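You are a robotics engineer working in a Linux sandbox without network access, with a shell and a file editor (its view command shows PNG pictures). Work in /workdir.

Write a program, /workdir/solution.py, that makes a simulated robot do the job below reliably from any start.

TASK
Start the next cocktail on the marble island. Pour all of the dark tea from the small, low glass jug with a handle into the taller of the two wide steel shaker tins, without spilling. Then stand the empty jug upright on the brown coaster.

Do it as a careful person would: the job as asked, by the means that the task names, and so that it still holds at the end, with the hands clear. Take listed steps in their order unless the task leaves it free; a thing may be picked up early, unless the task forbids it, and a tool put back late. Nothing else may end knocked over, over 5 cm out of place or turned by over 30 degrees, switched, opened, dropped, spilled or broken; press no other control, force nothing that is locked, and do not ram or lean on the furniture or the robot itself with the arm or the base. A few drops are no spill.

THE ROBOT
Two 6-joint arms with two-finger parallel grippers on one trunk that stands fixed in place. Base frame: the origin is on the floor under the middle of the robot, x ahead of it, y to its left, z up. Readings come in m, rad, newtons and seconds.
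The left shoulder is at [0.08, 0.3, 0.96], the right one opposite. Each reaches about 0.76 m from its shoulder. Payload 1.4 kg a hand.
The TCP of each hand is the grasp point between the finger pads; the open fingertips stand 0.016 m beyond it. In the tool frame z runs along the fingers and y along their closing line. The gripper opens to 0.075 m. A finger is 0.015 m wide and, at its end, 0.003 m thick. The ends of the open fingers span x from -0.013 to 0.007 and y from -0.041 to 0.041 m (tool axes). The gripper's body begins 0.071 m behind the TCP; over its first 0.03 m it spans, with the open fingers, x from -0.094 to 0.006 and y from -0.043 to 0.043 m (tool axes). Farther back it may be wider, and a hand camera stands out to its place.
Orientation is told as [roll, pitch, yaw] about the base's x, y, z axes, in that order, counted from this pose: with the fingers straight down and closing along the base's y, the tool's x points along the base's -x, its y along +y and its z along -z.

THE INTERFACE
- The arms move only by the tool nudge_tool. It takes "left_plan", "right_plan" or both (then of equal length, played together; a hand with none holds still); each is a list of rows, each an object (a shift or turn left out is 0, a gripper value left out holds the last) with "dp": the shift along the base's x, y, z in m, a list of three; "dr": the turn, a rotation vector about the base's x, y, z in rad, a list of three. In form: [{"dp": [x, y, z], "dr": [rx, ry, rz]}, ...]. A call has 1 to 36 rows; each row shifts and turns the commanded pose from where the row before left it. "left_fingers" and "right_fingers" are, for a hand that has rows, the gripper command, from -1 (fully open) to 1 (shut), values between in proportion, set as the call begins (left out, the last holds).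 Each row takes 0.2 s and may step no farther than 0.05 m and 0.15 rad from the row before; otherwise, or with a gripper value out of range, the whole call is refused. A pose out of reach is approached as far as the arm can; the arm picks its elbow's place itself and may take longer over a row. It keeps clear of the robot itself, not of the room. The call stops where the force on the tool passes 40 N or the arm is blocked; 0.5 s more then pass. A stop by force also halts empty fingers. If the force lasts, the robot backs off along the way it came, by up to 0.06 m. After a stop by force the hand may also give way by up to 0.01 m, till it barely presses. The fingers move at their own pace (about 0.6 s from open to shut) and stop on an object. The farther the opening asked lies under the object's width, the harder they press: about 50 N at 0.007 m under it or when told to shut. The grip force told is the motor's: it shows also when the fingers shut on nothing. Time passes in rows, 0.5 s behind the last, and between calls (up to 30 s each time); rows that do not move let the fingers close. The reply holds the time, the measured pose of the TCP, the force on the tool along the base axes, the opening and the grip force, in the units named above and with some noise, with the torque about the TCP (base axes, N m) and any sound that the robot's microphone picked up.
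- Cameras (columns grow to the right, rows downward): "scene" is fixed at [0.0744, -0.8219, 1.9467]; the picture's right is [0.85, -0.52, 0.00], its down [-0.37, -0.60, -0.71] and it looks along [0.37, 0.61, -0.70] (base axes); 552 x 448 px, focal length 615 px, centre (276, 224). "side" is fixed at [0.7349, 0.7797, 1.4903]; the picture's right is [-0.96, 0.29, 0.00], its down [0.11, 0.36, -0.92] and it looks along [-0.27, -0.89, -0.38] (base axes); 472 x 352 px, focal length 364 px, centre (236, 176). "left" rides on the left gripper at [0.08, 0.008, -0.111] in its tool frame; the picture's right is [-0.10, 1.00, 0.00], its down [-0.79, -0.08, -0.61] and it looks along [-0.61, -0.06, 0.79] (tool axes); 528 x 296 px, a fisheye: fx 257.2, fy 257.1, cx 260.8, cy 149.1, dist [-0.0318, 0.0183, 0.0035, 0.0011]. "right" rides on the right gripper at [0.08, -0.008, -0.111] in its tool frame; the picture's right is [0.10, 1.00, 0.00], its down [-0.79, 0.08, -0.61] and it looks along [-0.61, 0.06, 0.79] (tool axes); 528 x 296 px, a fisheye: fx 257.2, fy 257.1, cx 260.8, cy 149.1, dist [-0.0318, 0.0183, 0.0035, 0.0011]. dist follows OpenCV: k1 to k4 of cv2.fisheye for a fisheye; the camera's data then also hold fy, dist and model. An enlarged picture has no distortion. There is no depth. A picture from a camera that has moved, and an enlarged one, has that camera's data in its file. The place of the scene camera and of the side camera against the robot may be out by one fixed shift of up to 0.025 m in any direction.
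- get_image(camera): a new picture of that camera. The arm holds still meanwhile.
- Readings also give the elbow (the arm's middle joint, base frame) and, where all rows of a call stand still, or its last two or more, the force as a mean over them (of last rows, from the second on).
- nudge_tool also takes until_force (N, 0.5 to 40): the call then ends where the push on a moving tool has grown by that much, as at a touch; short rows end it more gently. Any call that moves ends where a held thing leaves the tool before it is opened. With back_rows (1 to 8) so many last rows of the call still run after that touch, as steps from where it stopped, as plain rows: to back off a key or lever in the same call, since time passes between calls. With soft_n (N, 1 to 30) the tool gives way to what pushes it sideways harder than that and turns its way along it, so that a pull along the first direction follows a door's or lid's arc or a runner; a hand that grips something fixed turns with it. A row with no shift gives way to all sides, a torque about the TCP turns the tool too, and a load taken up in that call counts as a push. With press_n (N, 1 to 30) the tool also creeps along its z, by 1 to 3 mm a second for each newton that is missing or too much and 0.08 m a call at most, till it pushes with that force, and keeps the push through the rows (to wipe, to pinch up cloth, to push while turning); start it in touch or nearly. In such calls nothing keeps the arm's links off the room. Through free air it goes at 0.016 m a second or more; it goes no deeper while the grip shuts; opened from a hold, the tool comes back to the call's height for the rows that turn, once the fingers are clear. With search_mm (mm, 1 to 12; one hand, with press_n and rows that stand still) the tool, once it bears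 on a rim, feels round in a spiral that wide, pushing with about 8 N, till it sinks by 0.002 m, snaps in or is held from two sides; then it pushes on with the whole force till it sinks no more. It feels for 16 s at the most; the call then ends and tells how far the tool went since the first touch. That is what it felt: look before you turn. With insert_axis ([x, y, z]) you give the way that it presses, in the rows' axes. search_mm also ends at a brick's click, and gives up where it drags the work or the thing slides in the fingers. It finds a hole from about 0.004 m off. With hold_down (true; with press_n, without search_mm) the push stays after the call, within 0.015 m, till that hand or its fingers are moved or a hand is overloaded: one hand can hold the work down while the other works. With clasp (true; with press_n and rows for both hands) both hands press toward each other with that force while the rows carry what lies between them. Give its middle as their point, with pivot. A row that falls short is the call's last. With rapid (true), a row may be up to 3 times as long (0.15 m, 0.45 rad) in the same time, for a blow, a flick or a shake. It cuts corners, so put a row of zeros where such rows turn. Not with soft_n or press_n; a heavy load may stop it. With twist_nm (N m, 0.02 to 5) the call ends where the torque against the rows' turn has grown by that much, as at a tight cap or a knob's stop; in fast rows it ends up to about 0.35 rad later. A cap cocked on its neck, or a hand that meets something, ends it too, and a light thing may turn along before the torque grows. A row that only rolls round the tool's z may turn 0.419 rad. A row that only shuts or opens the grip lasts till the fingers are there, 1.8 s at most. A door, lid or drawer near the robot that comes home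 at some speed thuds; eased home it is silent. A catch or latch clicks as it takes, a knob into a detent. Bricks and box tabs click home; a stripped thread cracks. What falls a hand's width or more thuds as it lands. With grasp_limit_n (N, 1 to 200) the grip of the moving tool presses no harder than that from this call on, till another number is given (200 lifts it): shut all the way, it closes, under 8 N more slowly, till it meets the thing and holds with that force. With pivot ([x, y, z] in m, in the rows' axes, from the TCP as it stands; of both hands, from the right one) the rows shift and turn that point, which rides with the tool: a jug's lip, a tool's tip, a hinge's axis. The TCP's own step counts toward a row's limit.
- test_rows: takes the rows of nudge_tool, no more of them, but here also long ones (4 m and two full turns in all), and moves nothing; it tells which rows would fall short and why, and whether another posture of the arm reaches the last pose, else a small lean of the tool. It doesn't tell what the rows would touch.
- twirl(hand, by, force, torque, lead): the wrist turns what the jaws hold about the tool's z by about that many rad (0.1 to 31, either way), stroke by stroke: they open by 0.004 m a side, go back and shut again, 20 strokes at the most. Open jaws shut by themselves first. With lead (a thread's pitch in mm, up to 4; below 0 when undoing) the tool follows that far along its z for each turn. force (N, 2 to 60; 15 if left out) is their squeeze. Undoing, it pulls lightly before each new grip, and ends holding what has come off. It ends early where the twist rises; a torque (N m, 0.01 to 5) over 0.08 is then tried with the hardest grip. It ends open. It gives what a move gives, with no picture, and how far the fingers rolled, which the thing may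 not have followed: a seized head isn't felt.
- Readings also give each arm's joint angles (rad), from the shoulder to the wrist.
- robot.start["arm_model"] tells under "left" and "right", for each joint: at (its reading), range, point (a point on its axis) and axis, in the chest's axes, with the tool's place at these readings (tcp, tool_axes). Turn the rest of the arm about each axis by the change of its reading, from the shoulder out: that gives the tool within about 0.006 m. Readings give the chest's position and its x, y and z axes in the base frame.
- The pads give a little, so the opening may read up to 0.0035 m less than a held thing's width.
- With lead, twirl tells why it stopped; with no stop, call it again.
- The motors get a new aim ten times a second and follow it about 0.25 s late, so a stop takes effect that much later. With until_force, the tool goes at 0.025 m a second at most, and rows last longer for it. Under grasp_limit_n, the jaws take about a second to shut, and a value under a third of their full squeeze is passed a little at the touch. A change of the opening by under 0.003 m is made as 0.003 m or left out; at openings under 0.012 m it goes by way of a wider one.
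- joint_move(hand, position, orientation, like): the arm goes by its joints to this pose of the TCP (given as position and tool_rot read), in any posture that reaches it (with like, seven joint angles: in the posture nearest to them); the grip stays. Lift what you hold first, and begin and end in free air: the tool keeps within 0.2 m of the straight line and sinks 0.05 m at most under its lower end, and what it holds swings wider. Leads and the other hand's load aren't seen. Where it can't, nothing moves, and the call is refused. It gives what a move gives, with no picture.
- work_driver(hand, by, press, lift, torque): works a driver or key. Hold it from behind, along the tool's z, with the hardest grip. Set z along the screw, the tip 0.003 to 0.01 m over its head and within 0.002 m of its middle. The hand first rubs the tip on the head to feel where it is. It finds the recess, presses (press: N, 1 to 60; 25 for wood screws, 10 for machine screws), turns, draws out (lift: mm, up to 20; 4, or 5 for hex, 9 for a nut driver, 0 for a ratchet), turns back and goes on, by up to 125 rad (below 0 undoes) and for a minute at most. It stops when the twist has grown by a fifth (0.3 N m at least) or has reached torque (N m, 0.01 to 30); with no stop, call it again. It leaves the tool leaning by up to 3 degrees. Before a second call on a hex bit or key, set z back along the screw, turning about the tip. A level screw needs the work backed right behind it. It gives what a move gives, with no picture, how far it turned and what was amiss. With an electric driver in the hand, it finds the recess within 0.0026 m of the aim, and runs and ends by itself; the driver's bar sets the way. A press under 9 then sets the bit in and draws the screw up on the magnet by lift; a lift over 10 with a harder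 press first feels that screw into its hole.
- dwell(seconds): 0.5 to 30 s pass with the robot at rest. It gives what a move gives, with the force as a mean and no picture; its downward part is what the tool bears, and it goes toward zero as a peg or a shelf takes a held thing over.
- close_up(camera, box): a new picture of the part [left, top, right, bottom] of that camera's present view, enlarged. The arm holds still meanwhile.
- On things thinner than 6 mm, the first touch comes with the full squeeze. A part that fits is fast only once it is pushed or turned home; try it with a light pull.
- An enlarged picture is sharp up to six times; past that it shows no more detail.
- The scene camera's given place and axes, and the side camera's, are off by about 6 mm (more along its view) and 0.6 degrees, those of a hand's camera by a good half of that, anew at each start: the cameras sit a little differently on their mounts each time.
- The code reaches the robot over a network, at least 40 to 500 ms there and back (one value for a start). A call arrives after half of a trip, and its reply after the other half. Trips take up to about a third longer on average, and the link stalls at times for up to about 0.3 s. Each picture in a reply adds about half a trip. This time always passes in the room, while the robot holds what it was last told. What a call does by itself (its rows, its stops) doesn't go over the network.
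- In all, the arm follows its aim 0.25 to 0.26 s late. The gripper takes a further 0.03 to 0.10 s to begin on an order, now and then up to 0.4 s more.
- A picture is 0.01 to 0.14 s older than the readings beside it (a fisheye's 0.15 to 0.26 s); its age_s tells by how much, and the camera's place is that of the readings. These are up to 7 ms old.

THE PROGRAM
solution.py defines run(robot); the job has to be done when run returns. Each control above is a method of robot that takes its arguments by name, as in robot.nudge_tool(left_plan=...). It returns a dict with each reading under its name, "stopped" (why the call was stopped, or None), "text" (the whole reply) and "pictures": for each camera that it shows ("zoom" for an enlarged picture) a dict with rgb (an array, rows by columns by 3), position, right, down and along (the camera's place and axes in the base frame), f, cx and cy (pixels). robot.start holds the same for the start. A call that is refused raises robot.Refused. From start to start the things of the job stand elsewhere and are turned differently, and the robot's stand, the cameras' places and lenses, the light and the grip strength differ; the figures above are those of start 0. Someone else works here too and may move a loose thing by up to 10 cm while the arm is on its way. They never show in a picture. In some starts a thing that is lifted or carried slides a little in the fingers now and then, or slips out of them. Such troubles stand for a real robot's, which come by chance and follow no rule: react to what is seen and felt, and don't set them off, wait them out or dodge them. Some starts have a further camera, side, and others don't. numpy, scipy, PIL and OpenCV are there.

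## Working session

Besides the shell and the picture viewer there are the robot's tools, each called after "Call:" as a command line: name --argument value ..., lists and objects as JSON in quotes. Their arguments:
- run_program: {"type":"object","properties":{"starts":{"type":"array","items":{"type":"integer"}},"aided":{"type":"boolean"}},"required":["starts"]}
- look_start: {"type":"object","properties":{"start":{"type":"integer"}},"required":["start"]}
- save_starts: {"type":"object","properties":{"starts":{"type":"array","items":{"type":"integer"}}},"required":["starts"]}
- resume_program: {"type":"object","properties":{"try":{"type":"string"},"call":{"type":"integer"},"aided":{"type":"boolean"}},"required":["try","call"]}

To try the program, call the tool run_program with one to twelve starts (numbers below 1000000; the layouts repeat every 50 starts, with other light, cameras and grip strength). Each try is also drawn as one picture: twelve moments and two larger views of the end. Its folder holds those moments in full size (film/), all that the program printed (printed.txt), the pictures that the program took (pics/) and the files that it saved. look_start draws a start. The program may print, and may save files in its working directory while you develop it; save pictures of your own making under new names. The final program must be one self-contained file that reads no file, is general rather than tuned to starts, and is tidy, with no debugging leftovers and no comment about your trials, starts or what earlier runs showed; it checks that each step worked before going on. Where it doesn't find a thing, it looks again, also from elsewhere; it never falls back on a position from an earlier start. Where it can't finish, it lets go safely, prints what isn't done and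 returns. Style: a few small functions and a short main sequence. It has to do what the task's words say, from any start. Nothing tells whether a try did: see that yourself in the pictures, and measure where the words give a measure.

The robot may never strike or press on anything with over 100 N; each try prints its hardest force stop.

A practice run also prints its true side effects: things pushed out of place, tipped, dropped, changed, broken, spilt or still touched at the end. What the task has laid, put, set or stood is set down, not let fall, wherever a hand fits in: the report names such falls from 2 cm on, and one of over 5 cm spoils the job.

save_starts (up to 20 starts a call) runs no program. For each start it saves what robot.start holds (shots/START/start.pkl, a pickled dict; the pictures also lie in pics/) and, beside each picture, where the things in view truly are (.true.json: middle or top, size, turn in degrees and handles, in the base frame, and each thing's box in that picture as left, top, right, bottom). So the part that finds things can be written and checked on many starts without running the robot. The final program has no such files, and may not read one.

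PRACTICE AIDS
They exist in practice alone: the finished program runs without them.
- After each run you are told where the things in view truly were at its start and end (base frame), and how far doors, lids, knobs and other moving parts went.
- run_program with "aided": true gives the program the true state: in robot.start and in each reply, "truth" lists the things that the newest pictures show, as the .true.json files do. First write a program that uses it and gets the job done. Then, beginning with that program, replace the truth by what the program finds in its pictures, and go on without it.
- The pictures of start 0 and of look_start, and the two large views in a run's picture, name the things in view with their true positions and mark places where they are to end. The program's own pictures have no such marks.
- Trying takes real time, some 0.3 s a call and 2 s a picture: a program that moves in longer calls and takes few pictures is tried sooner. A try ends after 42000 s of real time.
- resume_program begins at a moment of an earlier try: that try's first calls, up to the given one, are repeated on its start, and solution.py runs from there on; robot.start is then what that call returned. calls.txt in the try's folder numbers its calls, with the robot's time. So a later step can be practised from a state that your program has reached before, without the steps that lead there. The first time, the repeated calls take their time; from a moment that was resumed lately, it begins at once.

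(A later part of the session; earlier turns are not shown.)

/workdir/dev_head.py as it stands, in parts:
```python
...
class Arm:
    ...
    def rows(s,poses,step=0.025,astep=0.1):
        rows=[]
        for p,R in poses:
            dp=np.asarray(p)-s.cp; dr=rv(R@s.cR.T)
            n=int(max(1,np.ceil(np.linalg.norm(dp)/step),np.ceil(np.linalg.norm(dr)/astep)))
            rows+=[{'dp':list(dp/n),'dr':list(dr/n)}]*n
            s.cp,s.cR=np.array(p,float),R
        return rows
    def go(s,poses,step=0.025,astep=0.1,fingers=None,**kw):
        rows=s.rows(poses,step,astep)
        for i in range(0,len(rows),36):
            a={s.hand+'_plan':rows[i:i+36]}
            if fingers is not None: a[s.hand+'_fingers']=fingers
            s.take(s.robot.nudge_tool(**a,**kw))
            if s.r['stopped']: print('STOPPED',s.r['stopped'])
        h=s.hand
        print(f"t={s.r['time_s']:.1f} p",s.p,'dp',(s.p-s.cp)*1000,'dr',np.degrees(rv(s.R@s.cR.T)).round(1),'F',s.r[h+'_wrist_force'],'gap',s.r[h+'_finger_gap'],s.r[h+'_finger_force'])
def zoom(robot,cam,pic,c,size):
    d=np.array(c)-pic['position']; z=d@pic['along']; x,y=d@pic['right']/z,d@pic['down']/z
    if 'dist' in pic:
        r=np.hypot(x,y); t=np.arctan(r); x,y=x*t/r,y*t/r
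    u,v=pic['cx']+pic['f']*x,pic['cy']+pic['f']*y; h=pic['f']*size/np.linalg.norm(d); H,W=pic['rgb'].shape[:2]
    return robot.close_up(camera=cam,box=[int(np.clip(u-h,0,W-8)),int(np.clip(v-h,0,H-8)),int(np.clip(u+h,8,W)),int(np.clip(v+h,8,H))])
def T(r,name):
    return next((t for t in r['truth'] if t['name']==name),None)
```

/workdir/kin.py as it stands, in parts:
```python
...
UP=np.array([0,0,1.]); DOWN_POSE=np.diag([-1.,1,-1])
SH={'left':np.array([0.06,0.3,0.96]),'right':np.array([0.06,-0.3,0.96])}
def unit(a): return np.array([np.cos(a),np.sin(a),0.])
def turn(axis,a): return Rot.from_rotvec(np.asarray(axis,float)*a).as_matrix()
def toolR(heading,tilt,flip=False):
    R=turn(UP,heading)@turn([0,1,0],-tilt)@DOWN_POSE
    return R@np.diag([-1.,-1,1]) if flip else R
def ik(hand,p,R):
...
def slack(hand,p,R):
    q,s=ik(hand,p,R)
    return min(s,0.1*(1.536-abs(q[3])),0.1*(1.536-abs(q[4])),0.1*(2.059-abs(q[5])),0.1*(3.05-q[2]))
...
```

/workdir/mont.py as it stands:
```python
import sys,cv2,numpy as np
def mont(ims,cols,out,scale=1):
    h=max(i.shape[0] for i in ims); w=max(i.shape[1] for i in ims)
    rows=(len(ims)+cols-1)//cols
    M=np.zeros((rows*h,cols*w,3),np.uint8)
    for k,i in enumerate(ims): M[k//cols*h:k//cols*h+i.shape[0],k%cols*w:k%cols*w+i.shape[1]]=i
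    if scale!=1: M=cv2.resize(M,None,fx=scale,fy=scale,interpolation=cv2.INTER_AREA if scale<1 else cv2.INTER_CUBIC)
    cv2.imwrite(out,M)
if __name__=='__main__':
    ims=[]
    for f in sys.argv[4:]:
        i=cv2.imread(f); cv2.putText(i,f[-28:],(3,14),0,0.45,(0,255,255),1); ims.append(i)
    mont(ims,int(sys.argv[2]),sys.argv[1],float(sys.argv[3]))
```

```bash
cd /workdir; python3 -c "
from kin import *
print(ik('right',np.array([0.346,-0.298,1.034]),toolR(0,0)))
print(ik('right',np.array([0.346,-0.298,1.01]),toolR(0,0)))
"; cat runs/005_start0/calls.txt; python3 mont.py v/a.png 3 1 runs/005_start0/pics/*zoom*.png  runs/005_start0/pics/009_right.png; ls runs/005_start0/pics
```

```text
(array([0.00606053, 0.24778349, 1.32784983, 1.56595933, 0.        ,
       0.00606053]), np.float64(0.0744536388627704))
(array([0.00606053, 0.22949892, 1.44758471, 1.46450903, 0.        ,
       0.00606053]), np.float64(0.09121735614500248))
1 1.1 s nudge_tool
2 2.0 s nudge_tool
3 2.9 s nudge_tool
4 5.0 s nudge_tool
5 6.0 s nudge_tool
6 6.9 s nudge_tool
7 7.1 s get_image
8 7.5 s close_up
9 9.7 s nudge_tool
10 9.9 s get_image
11 10.3 s close_up
12 10.6 s close_up
13 15.9 s nudge_tool
14 16.1 s close_up
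15 16.4 s close_up
16 16.8 s test_rows
000_left.json
000_left.png
000_right.json
000_right.png
000_scene.json
000_scene.png
000_side.json
000_side.png
008_right.json
008_right.png
009_zoom.json
009_zoom.png
011_right.json
011_right.png
012_zoom.json
012_zoom.png
014_zoom.json
014_zoom.png
017_zoom.json
017_zoom.png
018_zoom.json
018_zoom.png[ WARN:0@0.035] global loadsave.cpp:275 findDecoder imread_('runs/005_start0/pics/009_right.png'): can't open/read file: check file path/integrity
Traceback (most recent call last):
  File "/workdir/mont.py", line 13, in <module>
    mont(ims,int(sys.argv[2]),sys.argv[1],float(sys.argv[3]))
    ~~~~^^^^^^^^^^^^^^^^^^^^^^^^^^^^^^^^^^^^^^^^^^^^^^^^^^^^^
  File "/workdir/mont.py", line 3, in mont
    h=max(i.shape[0] for i in ims); w=max(i.shape[1] for i in ims)
  File "/workdir/mont.py", line 3, in <genexpr>
    h=max(i.shape[0] for i in ims); w=max(i.shape[1] for i in ims)
          ^^^^^^^
AttributeError: 'NoneType' object has no attribute 'shape'
```

```bash
cd /workdir; python3 mont.py v/a.png 3 1 runs/005_start0/pics/01{2,4,7,8}_zoom.png  runs/005_start0/pics/0{08,11}_right.png
```

```text
(no output)
```

View /workdir/v/a.png

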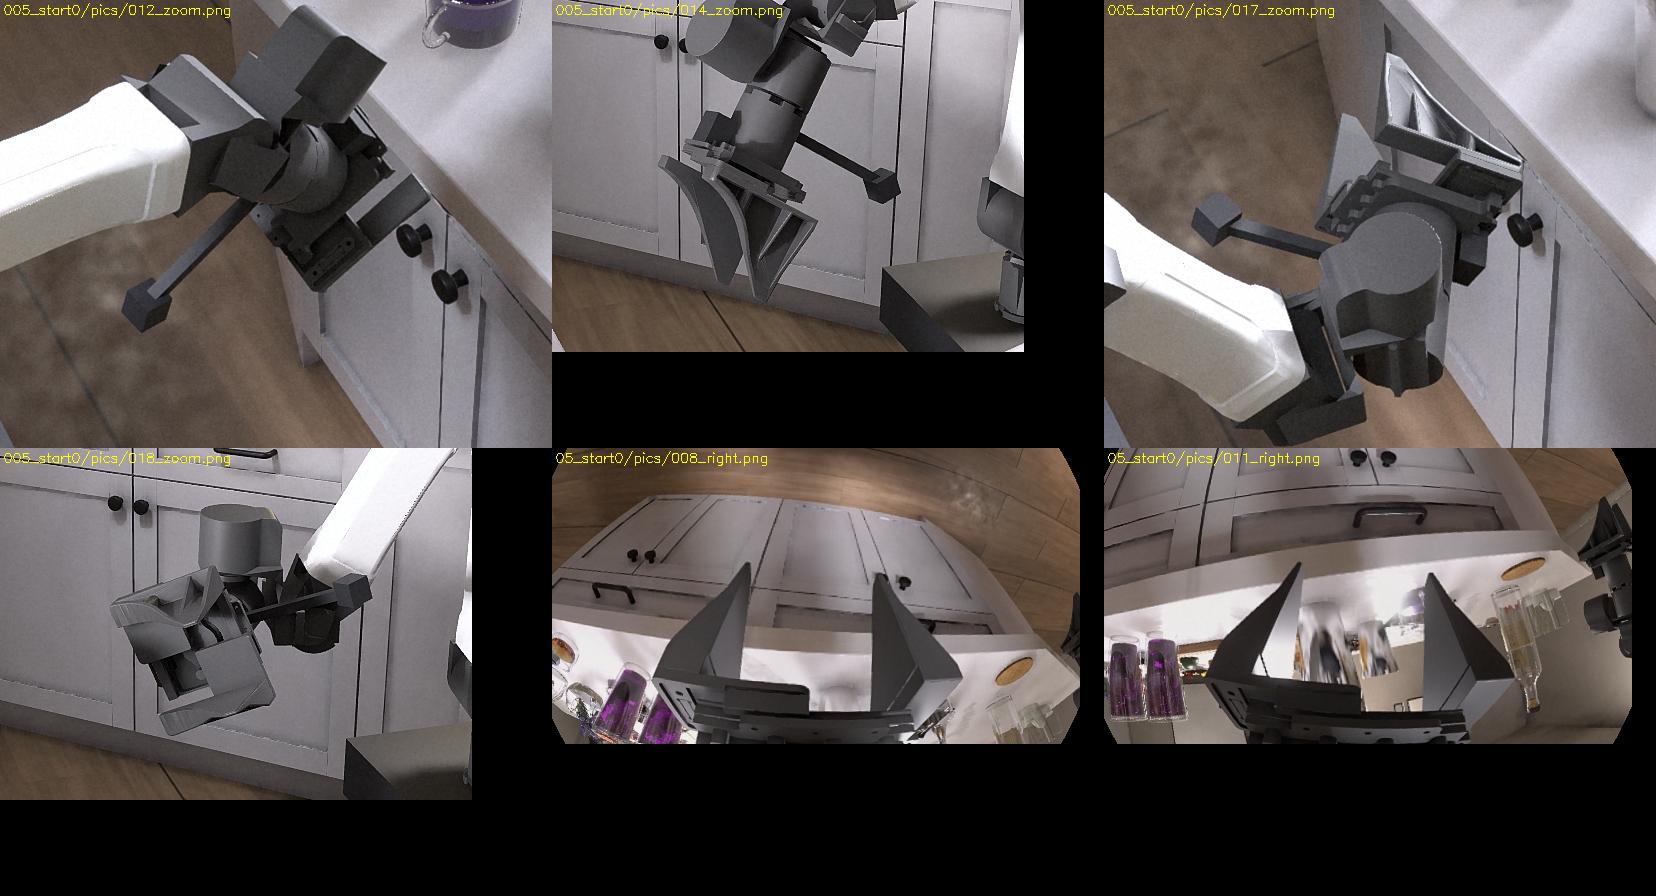

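```bash
cd /workdir; cat > feas.py <<'E'
from kin import *
rad=np.radians
def lipH(a): return np.interp(np.degrees(a),[0,35,45,60,75,120],[0.05,0.05,0.04,0.03,0.022,0.022])
def pour_pose(tin,side,theta,delta,h2,a):
    R=toolR(h2,theta); n=unit(h2+side*np.pi/2)
    d=unit(h2-side*np.pi/2+side*delta)
    rel=0.043*n-0.046*d-[0,0,0.008]
    Q=turn(np.cross(UP,d),a)
    lip=tin-0.015*d+[0,0,lipH(a)]
    return lip+Q@rel,Q@R
for theta in (55,65):
  for side in (1,-1):
    print('theta',theta,'side',side)
    for delta in (-75,-60,-45,-30,-15,0,15,30,45):
        o=[]
        for D in (0.47,0.52,0.57,0.61,0.65,0.68):
            tin=SH['right']+[D,0,0.13]
            best=max((min(slack('right',*pour_pose(tin,side,rad(theta),rad(delta),rad(h2),rad(a))) for a in (30,45,60,75,90,105,115)),h2) for h2 in range(-60,61,10))
            o.append(f'{best[0]*1000:4.0f}({best[1]:3d})')
        print('  delta',delta,o)
E
python3 feas.py
```

```text
theta 55 side 1
  delta -75 [' -94(-40)', ' -73(-40)', ' -41(-40)', ' -22(-30)', ' -15(  0)', ' -28( 20)']
  delta -60 [' -76( 40)', ' -62( 60)', ' -45( 60)', ' -28( 60)', ' -16( 40)', ' -33( 20)']
  delta -45 [' -49( 20)', ' -39( 30)', ' -26( 30)', ' -13( 40)', ' -17( 20)', ' -42( 20)']
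  delta -30 [' -15(  0)', '  -8(  0)', '   1( 10)', '   1( 10)', ' -31( 10)', ' -56( 10)']
  delta -15 ['  24(-20)', '  26(-20)', '   5(  0)', ' -18( 10)', ' -49( 10)', ' -73( 10)']
  delta 0 ['  13(-40)', '   1(-20)', ' -15(  0)', ' -40( 10)', ' -70( 10)', ' -94( 10)']
  delta 15 ['  -4(-40)', ' -11(-20)', ' -37(-10)', ' -66(-10)', ' -96(-10)', '-120(-10)']
  delta 30 ['  -3(-20)', ' -35(-20)', ' -70(-20)', ' -99(-20)', '-129(-20)', '-153(-20)']
  delta 45 [' -41(-40)', ' -74(-40)', '-109(-40)', '-139(-40)', '-170(-40)', '-194(-40)']
theta 55 side -1
  delta -75 [' -94( 40)', ' -73( 40)', ' -41( 40)', ' -22( 30)', ' -15(  0)', ' -28(-20)']
  delta -60 [' -76(-40)', ' -62(-60)', ' -45(-60)', ' -28(-60)', ' -16(-40)', ' -33(-20)']
  delta -45 [' -49(-20)', ' -39(-30)', ' -26(-30)', ' -13(-40)', ' -17(-20)', ' -42(-20)']
  delta -30 [' -15(  0)', '  -8(  0)', '   1(-10)', '   1(-10)', ' -31(-10)', ' -56(-10)']
  delta -15 ['  24( 20)', '  26( 20)', '   5(  0)', ' -18(-10)', ' -49(-10)', ' -73(-10)']
  delta 0 ['  13( 40)', '   1( 20)', ' -15(  0)', ' -40(-10)', ' -70(-10)', ' -94(-10)']
  delta 15 ['  -4( 40)', ' -11( 20)', ' -37( 10)', ' -66( 10)', ' -96( 10)', '-120( 10)']
  delta 30 ['  -3( 20)', ' -35( 20)', ' -70( 20)', ' -99( 20)', '-129( 20)', '-153( 20)']
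  delta 45 [' -41( 40)', ' -74( 40)', '-109( 40)', '-139( 40)', '-170( 40)', '-194( 40)']
theta 65 side 1
  delta -75 [' -97( 60)', ' -82( 60)', ' -58(-10)', ' -33(-10)', ' -12( 60)', ' -39( 50)']
  delta -60 [' -75( 60)', ' -62( 60)', ' -46( 60)', ' -31( 60)', ' -10( 60)', '  -2( 20)']
  delta -45 [' -49( 40)', ' -38( 40)', ' -24( 60)', ' -12( 50)', '   1( 40)', '  -7( 20)']
  delta -30 [' -11( 10)', '  -5( 20)', '   5( 20)', '  13( 20)', '   7( 20)', ' -18( 20)']
  delta -15 ['  29(-20)', '  29(-20)', '  24(-20)', '  10(  0)', '  -9( 20)', ' -34( 20)']
  delta 0 ['  15(-50)', '   9(-30)', '   5(-20)', '  -4(  0)', ' -29( 10)', ' -53( 10)']
  delta 15 ['  12( 10)', '  10( 10)', '  -1(  0)', ' -30(-10)', ' -60(-10)', ' -84(-10)']
  delta 30 ['  25(-20)', '  -7(-20)', ' -41(-20)', ' -71(-20)', '-101(-20)', '-125(-20)']
  delta 45 [' -22(-40)', ' -55(-40)', ' -89(-40)', '-118(-40)', '-149(-40)', '-172(-40)']
theta 65 side -1
  delta -75 [' -97(-60)', ' -82(-60)', ' -58( 10)', ' -33( 10)', ' -12(-60)', ' -39(-50)']
  delta -60 [' -75(-60)', ' -62(-60)', ' -46(-60)', ' -31(-60)', ' -10(-60)', '  -2(-20)']
  delta -45 [' -49(-40)', ' -38(-40)', ' -24(-60)', ' -12(-50)', '   1(-40)', '  -7(-20)']
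  delta -30 [' -11(-10)', '  -5(-20)', '   5(-20)', '  13(-20)', '   7(-20)', ' -18(-20)']
  delta -15 ['  29( 20)', '  29( 20)', '  24( 20)', '  10(  0)', '  -9(-20)', ' -34(-20)']
  delta 0 ['  15( 50)', '   9( 30)', '   5( 20)', '  -4(  0)', ' -29(-10)', ' -53(-10)']
  delta 15 ['  12(-10)', '  10(-10)', '  -1(  0)', ' -30( 10)', ' -60( 10)', ' -84( 10)']
  delta 30 ['  25( 20)', '  -7( 20)', ' -41( 20)', ' -71( 20)', '-101( 20)', '-125( 20)']
  delta 45 [' -22( 40)', ' -55( 40)', ' -89( 40)', '-118( 40)', '-149( 40)', '-172( 40)']
```

```bash
cd /workdir; cat > ov.py <<'E'
import json,cv2,numpy as np
from scipy.optimize import least_squares
def load(f):
    p={k:(np.array(v) if isinstance(v,list) else v) for k,v in json.load(open(f[:-4]+'.json')).items()}
    p['rgb']=cv2.imread(f)[:,:,::-1].copy(); return p
def proj(p,X):
    d=np.asarray(X)-p['position']; z=d@p['along']
    return np.stack([p['cx']+p['f']*(d@p['right'])/z,p['cy']+p['f']*(d@p['down'])/z],-1)
if __name__=='__main__':
    for k,f in enumerate(['runs/004_start0/pics/003_zoom.png','runs/004_start8/pics/003_zoom.png']):
        p=load(f); im=p['rgb'][:,:,::-1]
        x0,y0=(70,60) if k==0 else (130,30)
        c=cv2.resize(im[y0:y0+270,x0:x0+290],None,fx=3,fy=3,interpolation=cv2.INTER_CUBIC)
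        c=cv2.convertScaleAbs(c,alpha=1.8,beta=-70 if k==0 else -40)
        for g in range(0,290,20):
            cv2.putText(c,str(g+x0),(g*3,10),0,0.35,(0,255,255)); cv2.putText(c,str(g+y0),(0,g*3),0,0.35,(0,255,255))
            for h in range(0,290,20): cv2.circle(c,(g*3+1,h*3+1),1,(0,0,255),-1)
        cv2.imwrite(f'v/t{k}.png',c)
    cv2.imwrite('v/a.png',np.hstack([cv2.imread('v/t0.png'),cv2.imread('v/t1.png')]))
E
python3 ov.py
```

```text
(no output)
```

View /workdir/v/a.png

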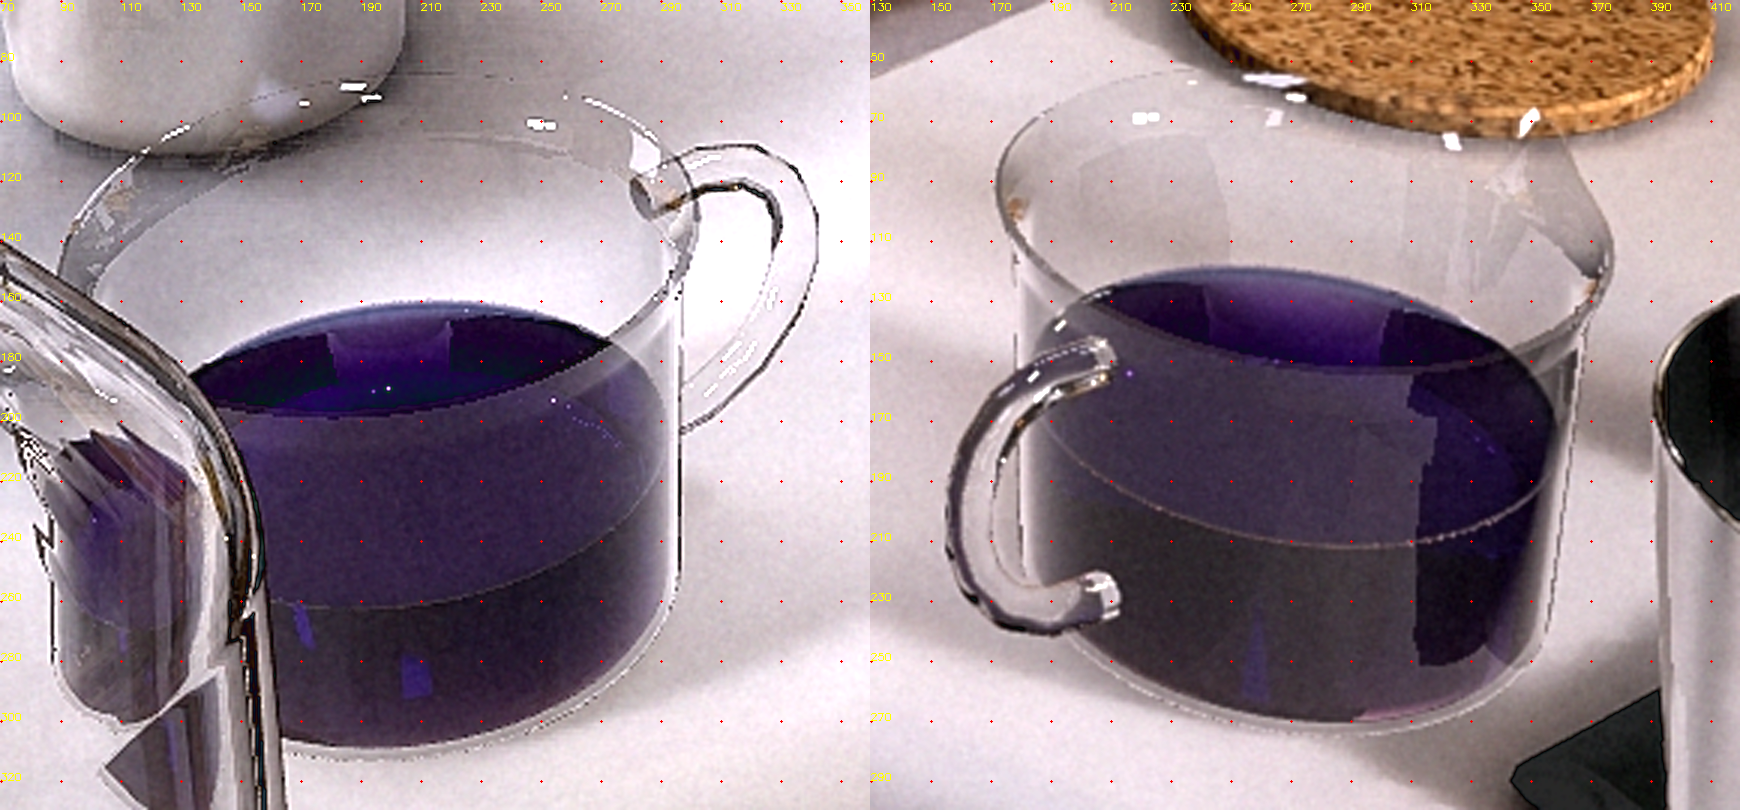

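```bash
cd /workdir; cat > fit0.py <<'E'
from ov import *
np.set_printoptions(precision=4,suppress=True)
D=[('runs/004_start0/pics/003_zoom.png',(70,60),0,[0.638,-0.047],21,
 [(65,240), (130,150), (240,88), (430,73), (590,100), (670,160), (697,230), (670,295), (560,372), (330,415), (210,410)],
 [(330,757), (450,748), (560,715), (650,660), (100,715)],
 [(645,197), (690,172), (735,165), (778,187), (797,235), (785,300), (745,370), (690,415)],
 [(200,372),(300,325),(450,303),(580,330),(640,380),(645,500),(560,565),(400,606),(290,605)]),
 ('runs/004_start8/pics/003_zoom.png',(130,30),870,[0.588,0.004],90,
 [(997,185), (1040,112), (1110,80), (1190,68), (1030,262), (1130,325), (1280,366), (1400,373), (1520,350)],
 [(1100,675), (1200,717), (1340,735), (1450,720), (1530,675)],
 [(1108,363), (1060,372), (1010,410), (975,480), (972,545), (1000,600), (1050,612), (1108,597)],
 [(1100,290),(1240,266),(1400,305),(1520,375),(1540,485),(1450,535),(1360,546),(1200,520),(1090,455)])]
t=np.linspace(0,2*np.pi,2000); C=np.stack([np.cos(t),np.sin(t),0*t],1)
for f,o,dx,c,yaw,rim,bot,han,liq in D:
    p=load(f); cv=lambda L:(np.array(L)-[dx,0]-1)/3+o
    def dist(P,X): return np.linalg.norm(cv(P)[:,None]-proj(p,X)[None],axis=2).min(1)
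    def res(x):
        b=np.array([x[0],x[1],0.915])
        return np.r_[dist(rim,b+[0,0,x[2]]+x[3]*C),dist(bot,b+[0,0,0.001]+x[4]*C),dist(liq,b+[0,0,x[5]]+x[6]*C)]
    s=least_squares(res,[c[0],c[1],0.066,0.046,0.04,0.03,0.04],x_scale=0.01); print(s.x,np.abs(s.fun).max())
    b=np.array([s.x[0],s.x[1],0.915]); d=-np.array([np.cos(np.radians(yaw)),np.sin(np.radians(yaw)),0]); n=np.cross(d,[0,0,1])
    for u,v in cv(han):
        r=p['along']+p['right']*(u-p['cx'])/p['f']+p['down']*(v-p['cy'])/p['f']
        X=p['position']+r*((b-p['position'])@n)/(r@n)-b; print('   ',round(X@d,4),round(X[2],4))
E
python3 fit0.py
```

```text
[ 0.6546 -0.0619  0.049   0.0481  0.0619  0.0105  0.0409] 4.815544337278715
    0.0462 0.0383
    0.0544 0.0397
    0.0626 0.0379
    0.0702 0.031
    0.0732 0.021
    0.0705 0.01
    0.0625 0.0001
    0.0521 -0.0041
[0.5857 0.0275 0.0637 0.0463 0.041  0.0315 0.039 ] 2.8707424049500405
    0.0411 0.0519
    0.0513 0.0539
    0.0615 0.0512
    0.0682 0.0421
    0.0682 0.0315
    0.0619 0.0201
    0.0511 0.014
    0.0387 0.0119
```

```bash
cd /workdir; cat > feas2.py <<'E'
from kin import *
rad=np.radians
def lipH(a): return np.interp(np.degrees(a),[0,35,45,60,75,120],[0.05,0.05,0.04,0.03,0.022,0.022])
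def pour_pose(tin,side,theta,delta,h2,a):
    R=toolR(h2,theta)
    d=unit(h2-side*np.pi/2+side*delta)
    rel=-0.06*unit(h2)-0.046*d-[0,0,0.022]
    Q=turn(np.cross(UP,d),a)
    lip=tin-0.015*d+[0,0,lipH(a)]
    return lip+Q@rel,Q@R
for theta in (45,55,62):
    side=1
    print('theta',theta,'side',side)
    for delta in (-30,-15,0,15,30,45,60,90):
        o=[]
        for D in (0.47,0.52,0.57,0.61,0.65,0.68,0.72,0.76):
            tin=SH['right']+[D,0,0.13]
            best=max((min(slack('right',*pour_pose(tin,side,rad(theta),rad(delta),rad(h2),rad(a))) for a in (30,45,60,75,90,105,115)),h2) for h2 in range(-60,61,10))
            o.append(f'{best[0]*1000:4.0f}({best[1]:3d})')
        print('  delta',delta,*o)
E
python3 feas2.py
```

```text
theta 45 side 1
  delta -30  -39(-10)  -29(-10)  -17(-10)   -7(-10)   -4(  0)  -28(  0)  -62(  0)  -96(  0)
  delta -15   -4(-20)    2(-20)   10(-30)   10(-10)  -21(-10)  -45(-10)  -77(-10) -111(-10)
  delta 0   25(-50)   16(-40)    4(-30)  -11(-10)  -41(-10)  -65(-10)  -97(-10) -129(-10)
  delta 15   -4(-50)   -8(-40)  -18(-30)  -36(-10)  -66(-10)  -89(-10) -120(-10) -152(-10)
  delta 30    2(-20)   -5(-20)  -38(-20)  -66(-20)  -96(-20) -118(-20) -150(-20) -182(-20)
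  delta 45  -22(-40)  -43(-40)  -76(-40) -104(-40) -134(-40) -156(-40) -188(-40) -220(-40)
  delta 60  -62(-60)  -93(-60) -127(-60) -156(-60) -185(-60) -208(-60) -240(-60) -272(-60)
  delta 90 -183( 60) -227( 60) -271( 60) -307( 60) -343( 60) -371(-60) -407( 60) -445( 60)
theta 55 side 1
  delta -30  -42(  0)  -31(  0)  -20(  0)   -9(  0)    2(  0)   10(  0)  -24(  0)  -59(  0)
  delta -15    1(-10)    5(-10)   13(-10)   20(-10)   16(-10)   -5(  0)  -38(  0)  -72(  0)
  delta 0   27(-50)   21(-50)   12(-40)    5(-20)   -4(-10)  -26(  0)  -58(  0)  -91(  0)
  delta 15   -0(-60)   -2(-50)   -5(-30)   -7(-20)  -28(-10)  -51(-10)  -82(-10) -114(-10)
  delta 30   19(-20)   23(-20)   -8(-20)  -36(-20)  -64(-20)  -87(-20) -118(-20) -150(-20)
  delta 45   -3(-40)  -25(-40)  -57(-40)  -85(-40) -113(-40) -136(-40) -166(-40) -198(-40)
  delta 60  -55(-60)  -86(-60) -118(-60) -146(-60) -175(-60) -198(-60) -228(-60) -260(-60)
  delta 90 -192( 60) -234( 60) -277( 60) -312( 60) -348( 60) -375( 60) -411( 60) -447( 60)
theta 62 side 1
  delta -30  -41( 10)  -31( 10)  -20( 10)   -9( 10)    2( 10)   12(-20)   -1(  0)  -36(  0)
  delta -15    6(-10)   10(-10)   16(-10)   23(-10)   27(-20)   15(-10)  -13(  0)  -47(  0)
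  delta 0   27(-50)   26(-50)   18(-40)   12(-30)    7(-20)   -2(-10)  -31(  0)  -64(  0)
  delta 15    6( 10)    3( 10)    2( 10)    0(  0)   -2(-10)  -25(-10)  -56(-10)  -88(-10)
  delta 30   31(-20)   35(-20)   11(-20)  -16(-20)  -45(-20)  -67(-20)  -98(-20) -130(-20)
  delta 45   12(-40)  -13(-40)  -44(-40)  -71(-40) -100(-40) -122(-40) -153(-40) -184(-40)
  delta 60  -51(-60)  -80(-60) -112(-60) -139(-60) -168(-60) -190(-60) -221(-60) -252(-60)
  delta 90 -196( 60) -237( 60) -279( 60) -314( 60) -349( 60) -375( 60) -411( 60) -447( 60)
```

```bash
cd /workdir; python3 - <<'E'
s=open('dev_head.py').read()
s=s.replace("rows=s.rows(poses,step,astep)","s.cp,s.cR=s.p.copy(),s.R.copy(); rows=s.rows(poses,step,astep)")
s=s.replace("if s.r['stopped']: print('STOPPED',s.r['stopped'])","if s.r['stopped']: print('STOPPED',s.r['stopped'])\n            ex=[l for l in s.r['text'].split('\\n') if not l.startswith(('left_','right_','chest','time_s','right joints','left joints'))]\n            if ex: print(ex)")
s+='''
def jug(r):
    t=T(r,'small glass jug'); y=rad(t['yaw']); c=np.array(t['centre'])+0.01*unit(y); c[2]=0.915
    return c,y
def pj(r,tag=''):
    t=T(r,'small glass jug'); print('   jug',tag,t and {k:v for k,v in t.items() if k not in('name','size')})
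def lipH(a): return np.interp(np.degrees(a),[0,35,45,60,75,120],[0.05,0.05,0.04,0.03,0.022,0.022])
'''
open('dev_head.py','w').write(s)
E
cat > e2.py <<'E'
def run(robot):
    a=Arm(robot,'right'); P=robot.start['pictures']
    c,y=jug(robot.start); tin=np.array(T(robot.start,'large shaker tin')['centre']); tin[2]=1.09
    th=rad(55); R=toolR(y,th); g=c-0.060*unit(y)+[0,0,0.045]
    a.go([([0.33,-0.3,0.9],a.R),([0.33,-0.3,0.98],a.R),([0.38,-0.18,1.10],toolR(rad(30),rad(30)))])
    r=robot.get_image(camera='right'); zoom(robot,'right',r['pictures']['right'],c+[0,0,0.03],0.08)
    a.go([(g-0.06*R[:,2]+[0,0,0.02],R)],fingers=0.0)
    r=robot.get_image(camera='right')
    a.go([(g,R)],step=0.01); a.go([(g,R)])
    r=robot.get_image(camera='right'); pj(r)
    pj(zoom(robot,'side',P['side'],g,0.1))
    a.go([(a.p,a.R)]*5,fingers=1,grasp_limit_n=40)
    r=robot.get_image(camera='right'); pj(r)
    a.go([(a.p+[0,0,0.05],a.R)],step=0.01)
    r=robot.get_image(camera='right'); pj(zoom(robot,'side',P['side'],a.p,0.1))
    def pose(al,h2=rad(5),delta=rad(-15),back=0.015):
        R=toolR(h2,th); d=unit(h2-np.pi/2+delta); rel=-0.06*unit(h2)-0.046*d-[0,0,0.022]
        Q=turn(np.cross(UP,d),al); return tin-back*d+[0,0,lipH(al)]+Q@rel,Q@R
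    p,R=pose(0,back=0.07)
    a.go([(p-[0.02,0,0.02],R),pose(rad(15),back=0.05),pose(rad(30))],step=0.015,astep=0.06)
    for al in (30,45,60,75,90,110):
        a.go([pose(rad(al))],step=0.01,astep=0.03)
        r=robot.get_image(camera='right'); pj(zoom(robot,'side',P['side'],tin+[0,0,0.04],0.14),al)
    robot.dwell(seconds=2)
    a.go([pose(rad(al)) for al in (90,60,30)]+[pose(0,back=0.08)])
    R=toolR(y,th)
    a.go([(g+[0,0,0.05],R),(g+[0,0,0.01],R)]); pj(robot.get_image(camera='side'))
    a.go([(g-[0,0,0.01],R)],step=0.004,until_force=5); pj(robot.get_image(camera='side'))
    a.go([(a.p,a.R)]*3,fingers=0)
    a.go([(a.p-0.08*R[:,2],R)])
E
cat dev_head.py e2.py > solution.py
```

```text
(no output)
```

Call:
run_program --starts '[0]' --aided true

```text
start 0: the program ran to its end; ended at 56 s after 41 calls; force stops 0; side effects: something was spilt; picture: runs/006_start0/film.png
truly, at the start (base frame, m): small glass jug middle [0.638, -0.047, 0.948], turned 21.0 degrees; large shaker tin middle [0.662, -0.213, 1.003], turned -32.0 degrees; coaster middle [0.591, 0.174, 0.918], turned 6.0 degrees; vodka bottle middle [0.73, 0.243, 1.067], turned 82.0 degrees; tall cocktail glass middle [0.7, -0.523, 0.994], turned 90.0 degrees; ice cube middle [0.685, -0.517, 1.054], turned 71.0 degrees; ice cube middle [0.715, -0.514, 1.055], turned -56.0 degrees
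truly, at the end (base frame, m): small glass jug middle [0.637, -0.049, 0.948], turned 18.0 degrees; large shaker tin middle [0.662, -0.213, 1.003], turned -33.0 degrees; coaster middle [0.591, 0.174, 0.918], turned 6.0 degrees; small shaker tin middle [0.846, -0.087, 0.977], turned 90.0 degrees; black napkin middle [0.828, 0.026, 0.917], its own corners [[0.921, -0.04, 0.916], [0.922, -0.034, 0.917], [0.914, -0.036, 0.918], [0.914, -0.034, 0.919]], 26% lying open; long bar spoon middle [0.857, 0.073, 0.921], turned -175.0 degrees; wide glass lid middle [0.859, 0.016, 0.935], turned 90.0 degrees; vodka bottle middle [0.73, 0.243, 1.067], turned 82.0 degrees; island barware drawer middle [0.798, -0.075, 0.763], slid to 0.0 (shut 0.0, open 0.4); sugar syrup cup middle [0.891, -0.244, 0.965], turned 90.0 degrees; steel jigger middle [0.864, 0.122, 0.976], turned 90.0 degrees; blueberry middle [0.952, -0.078, 0.932], turned 165.0 degrees; blueberry middle [0.953, -0.091, 0.929], turned -41.0 degrees; wooden cork stopper middle [0.73, 0.243, 1.219], turned 82.0 degrees; blueberry middle [0.964, -0.114, 0.929], turned 9.0 degrees; blueberry middle [0.968, -0.055, 0.929], turned 53.0 degrees
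truly, parts that move: island barware drawer slides from 0 (shut) to 400 (open) mm: 0 at the start, 0 to 0 on the way, 0 at the end
 1.3435 0.2171] dr [ 0.5  0.2 -0.5] F [5.4, 1.3, 0.0] gap 0.0067 45.1
   jug 30 {'centre': [0.661, -0.134, 1.128], 'yaw': 4.0, 'tilt': 29, 'foot_top_z': [1.072, 1.185]}
t=25.3 p [ 0.6155 -0.1522  1.1349] dp [ 1.5276 -0.5748 -1.0898] dr [ 0.2  0.  -1.3] F [10.1, 1.2, 1.5] gap 0.0067 45.4
   jug 45 {'centre': [0.661, -0.135, 1.133], 'yaw': 2.0, 'tilt': 44, 'foot_top_z': [1.068, 1.197]}
t=28.5 p [ 0.6164 -0.1534  1.1407] dp [2.9163 0.9969 5.3115] dr [ 0.2 -0.5 -1.4] F [0.1, 1.3, -2.3] gap 0.0067 45.1
   jug 60 {'centre': [0.661, -0.134, 1.147], 'yaw': -1.0, 'tilt': 59, 'foot_top_z': [1.078, 1.216]}
t=31.7 p [ 0.6111 -0.1593  1.1561] dp [-1.4892  0.1699 20.3614] dr [ 0.6 -2.7 -1.1] F [0.7, 0.7, 0.3] gap 0.0067 45.6
   jug 75 {'centre': [0.653, -0.141, 1.173], 'yaw': -4.0, 'tilt': 75, 'foot_top_z': [1.103, 1.242]}
t=34.9 p [ 0.6106 -0.165   1.1459] dp [-0.7499  1.4982  3.4291] dr [ 0.1 -0.4 -0.5] F [-1.5, 0.5, 0.8] gap 0.0067 44.4
   jug 90 {'centre': [0.651, -0.148, 1.167], 'yaw': -7.0, 'tilt': 89, 'foot_top_z': [1.104, 1.229]}
t=38.7 p [ 0.6125 -0.1813  1.1491] dp [ 3.1902 -3.2318  0.9423] dr [-0.1  0.2 -0.8] F [-0.1, -0.7, 0.8] gap 0.0067 44.9
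   jug 110 {'centre': [0.65, -0.173, 1.177], 'yaw': -13.0, 'tilt': 109, 'foot_top_z': [1.107, 1.247]}
['right hand out of reach, approached as far as the arm can: row 21 (row 21: the arm is stretched; short by 0.004 m and 0.035 rad)']
t=47.1 p [ 0.613  -0.1098  1.1166] dp [-11.108  -15.6564  -1.4   ] dr [7.6 1.6 1.4] F [6.7, 0.8, 1.0] gap 0.0067 44.6
t=49.4 p [ 0.5913 -0.0672  0.971 ] dp [-0.021  -2.2816  1.    ] dr [ 0.1 -0.3 -0. ] F [8.9, 3.1, 0.4] gap 0.0067 44.5
   jug  {'centre': [0.633, -0.05, 0.952], 'yaw': 20.0, 'tilt': 6, 'foot_top_z': [0.912, 0.993]}
STOPPED stopped in row 6 (right hand): the force on the tool changed by as much as was asked; the commanded pose now lies on the row's line, as far along as the tool got
["stopped in row 6 (right hand): the force on the tool changed by as much as was asked; the commanded pose now lies on the row's line, as far along as the tool got"]
t=52.1 p [ 0.5959 -0.0651  0.9667] dp [ 4.579  -0.1816 16.7   ] dr [ 1.  -2.2 -0.1] F [0.7, 0.5, 0.9] gap 0.0067 45.0
   jug  {'centre': [0.638, -0.048, 0.951], 'yaw': 20.0, 'tilt': 4, 'foot_top_z': [0.913, 0.989]}
t=54.0 p [ 0.5958 -0.0651  0.9666] dp [-0.1  0.  -0.1] dr [0. 0. 0.] F [1.0, 0.0, 0.7] gap 0.0376 0.1
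t=55.5 p [ 0.5377 -0.0897  1.0083] dp [ 3.0795 -1.1154 -4.1861] dr [-0.1  0.1  0.2] F [-1.1, -1.8, -2.1] gap 0.0376 0.0
```

```bash
cd /workdir; head -20 runs/006_start0/printed.txt | cut -c1-220; ls runs/006_start0/pics | grep png | tr '\n' ' '; python3 mont.py v/a.png 4 1 $(ls runs/006_start0/pics/*zoom.png | tail -8)
```

```text
t=3.6 p [ 0.3789 -0.1827  1.0953] dp [-1.1 -2.7 -4.7] dr [-0.6  1.  -0.8] F [0.5, -0.7, 0.6] gap 0.075 0.0
t=6.8 p [ 0.5447 -0.0825  1.0239] dp [-0.7363  0.0319  9.4854] dr [-0.  -1.5  1. ] F [-3.6, -1.0, -0.4] gap 0.038 0.0
t=9.7 p [ 0.5886 -0.0636  0.9557] dp [-2.721   1.3184 -4.3   ] dr [-0.4  0.5  0.1] F [-7.6, -2.5, -0.7] gap 0.038 0.0
t=10.6 p [ 0.5937 -0.063   0.9619] dp [2.379  1.9184 1.9   ] dr [ 0.1 -0.4 -0.2] F [-5.7, -2.6, -1.0] gap 0.038 0.3
   jug  {'centre': [0.638, -0.047, 0.948], 'yaw': 21.0, 'tilt': 0, 'foot_top_z': [0.915, 0.982]}
   jug  {'centre': [0.638, -0.047, 0.948], 'yaw': 21.0, 'tilt': 0, 'foot_top_z': [0.915, 0.982]}
t=13.8 p [ 0.5941 -0.0637  0.9628] dp [ 0.4 -0.7  0.9] dr [-0.1  0.  -0.3] F [-1.6, -1.3, -0.3] gap 0.0068 45.6
   jug  {'centre': [0.637, -0.044, 0.949], 'yaw': 21.0, 'tilt': 2, 'foot_top_z': [0.914, 0.984]}
t=15.9 p [ 0.5854 -0.0685  0.9853] dp [ -8.7  -4.8 -27.5] dr [-1.8  4.2  0. ] F [-11.2, -5.3, -6.8] gap 0.0067 45.0
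   jug  {'centre': [0.625, -0.049, 0.965], 'yaw': 21.0, 'tilt': 7, 'foot_top_z': [0.924, 1.007]}
t=20.9 p [ 0.6218 -0.1457  1.1227] dp [  7.7779   5.6435 -13.4829] dr [-1.   2.3 -2. ] F [12.3, 2.8, 3.2] gap 0.0067 45.6
t=22.1 p [ 0.6157 -0.15    1.1364] dp [1.6779 1.3435 0.2171] dr [ 0.5  0.2 -0.5] F [5.4, 1.3, 0.0] gap 0.0067 45.1
   jug 30 {'centre': [0.661, -0.134, 1.128], 'yaw': 4.0, 'tilt': 29, 'foot_top_z': [1.072, 1.185]}
t=25.3 p [ 0.6155 -0.1522  1.1349] dp [ 1.5276 -0.5748 -1.0898] dr [ 0.2  0.  -1.3] F [10.1, 1.2, 1.5] gap 0.0067 45.4
   jug 45 {'centre': [0.661, -0.135, 1.133], 'yaw': 2.0, 'tilt': 44, 'foot_top_z': [1.068, 1.197]}
t=28.5 p [ 0.6164 -0.1534  1.1407] dp [2.9163 0.9969 5.3115] dr [ 0.2 -0.5 -1.4] F [0.1, 1.3, -2.3] gap 0.0067 45.1
   jug 60 {'centre': [0.661, -0.134, 1.147], 'yaw': -1.0, 'tilt': 59, 'foot_top_z': [1.078, 1.216]}
t=31.7 p [ 0.6111 -0.1593  1.1561] dp [-1.4892  0.1699 20.3614] dr [ 0.6 -2.7 -1.1] F [0.7, 0.7, 0.3] gap 0.0067 45.6
   jug 75 {'centre': [0.653, -0.141, 1.173], 'yaw': -4.0, 'tilt': 75, 'foot_top_z': [1.103, 1.242]}
t=34.9 p [ 0.6106 -0.165   1.1459] dp [-0.7499  1.4982  3.4291] dr [ 0.1 -0.4 -0.5] F [-1.5, 0.5, 0.8] gap 0.0067 44.4
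000_left.png 000_right.png 000_scene.png 000_side.png 002_right.png 003_zoom.png 006_right.png 009_right.png 010_zoom.png 013_right.png 015_right.png 016_zoom.png 020_right.png 021_zoom.png 023_right.png 024_zoom.png 027_right.png 028_zoom.png 030_right.png 031_zoom.png 034_right.png 035_zoom.png 037_right.png 038_zoom.png 044_side.png 046_side.png 
```

View /workdir/v/a.png

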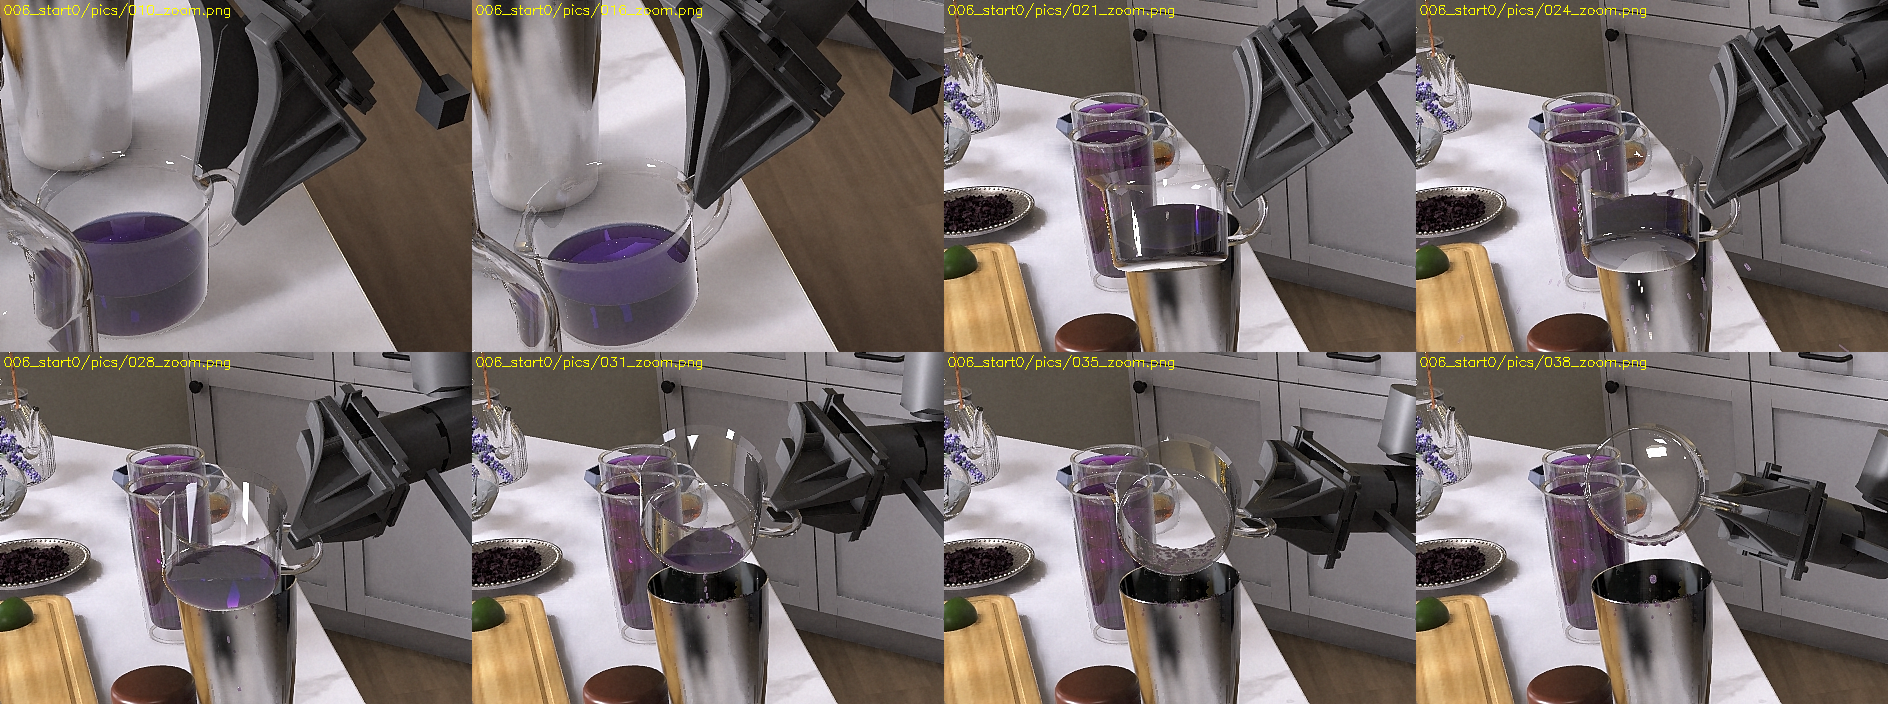

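```bash
cd /workdir; python3 mont.py v/a.png 3 1.2 runs/006_start0/pics/{002,006,009,013,020,023,027,030,034}_right.png
```

```text
(no output)
```

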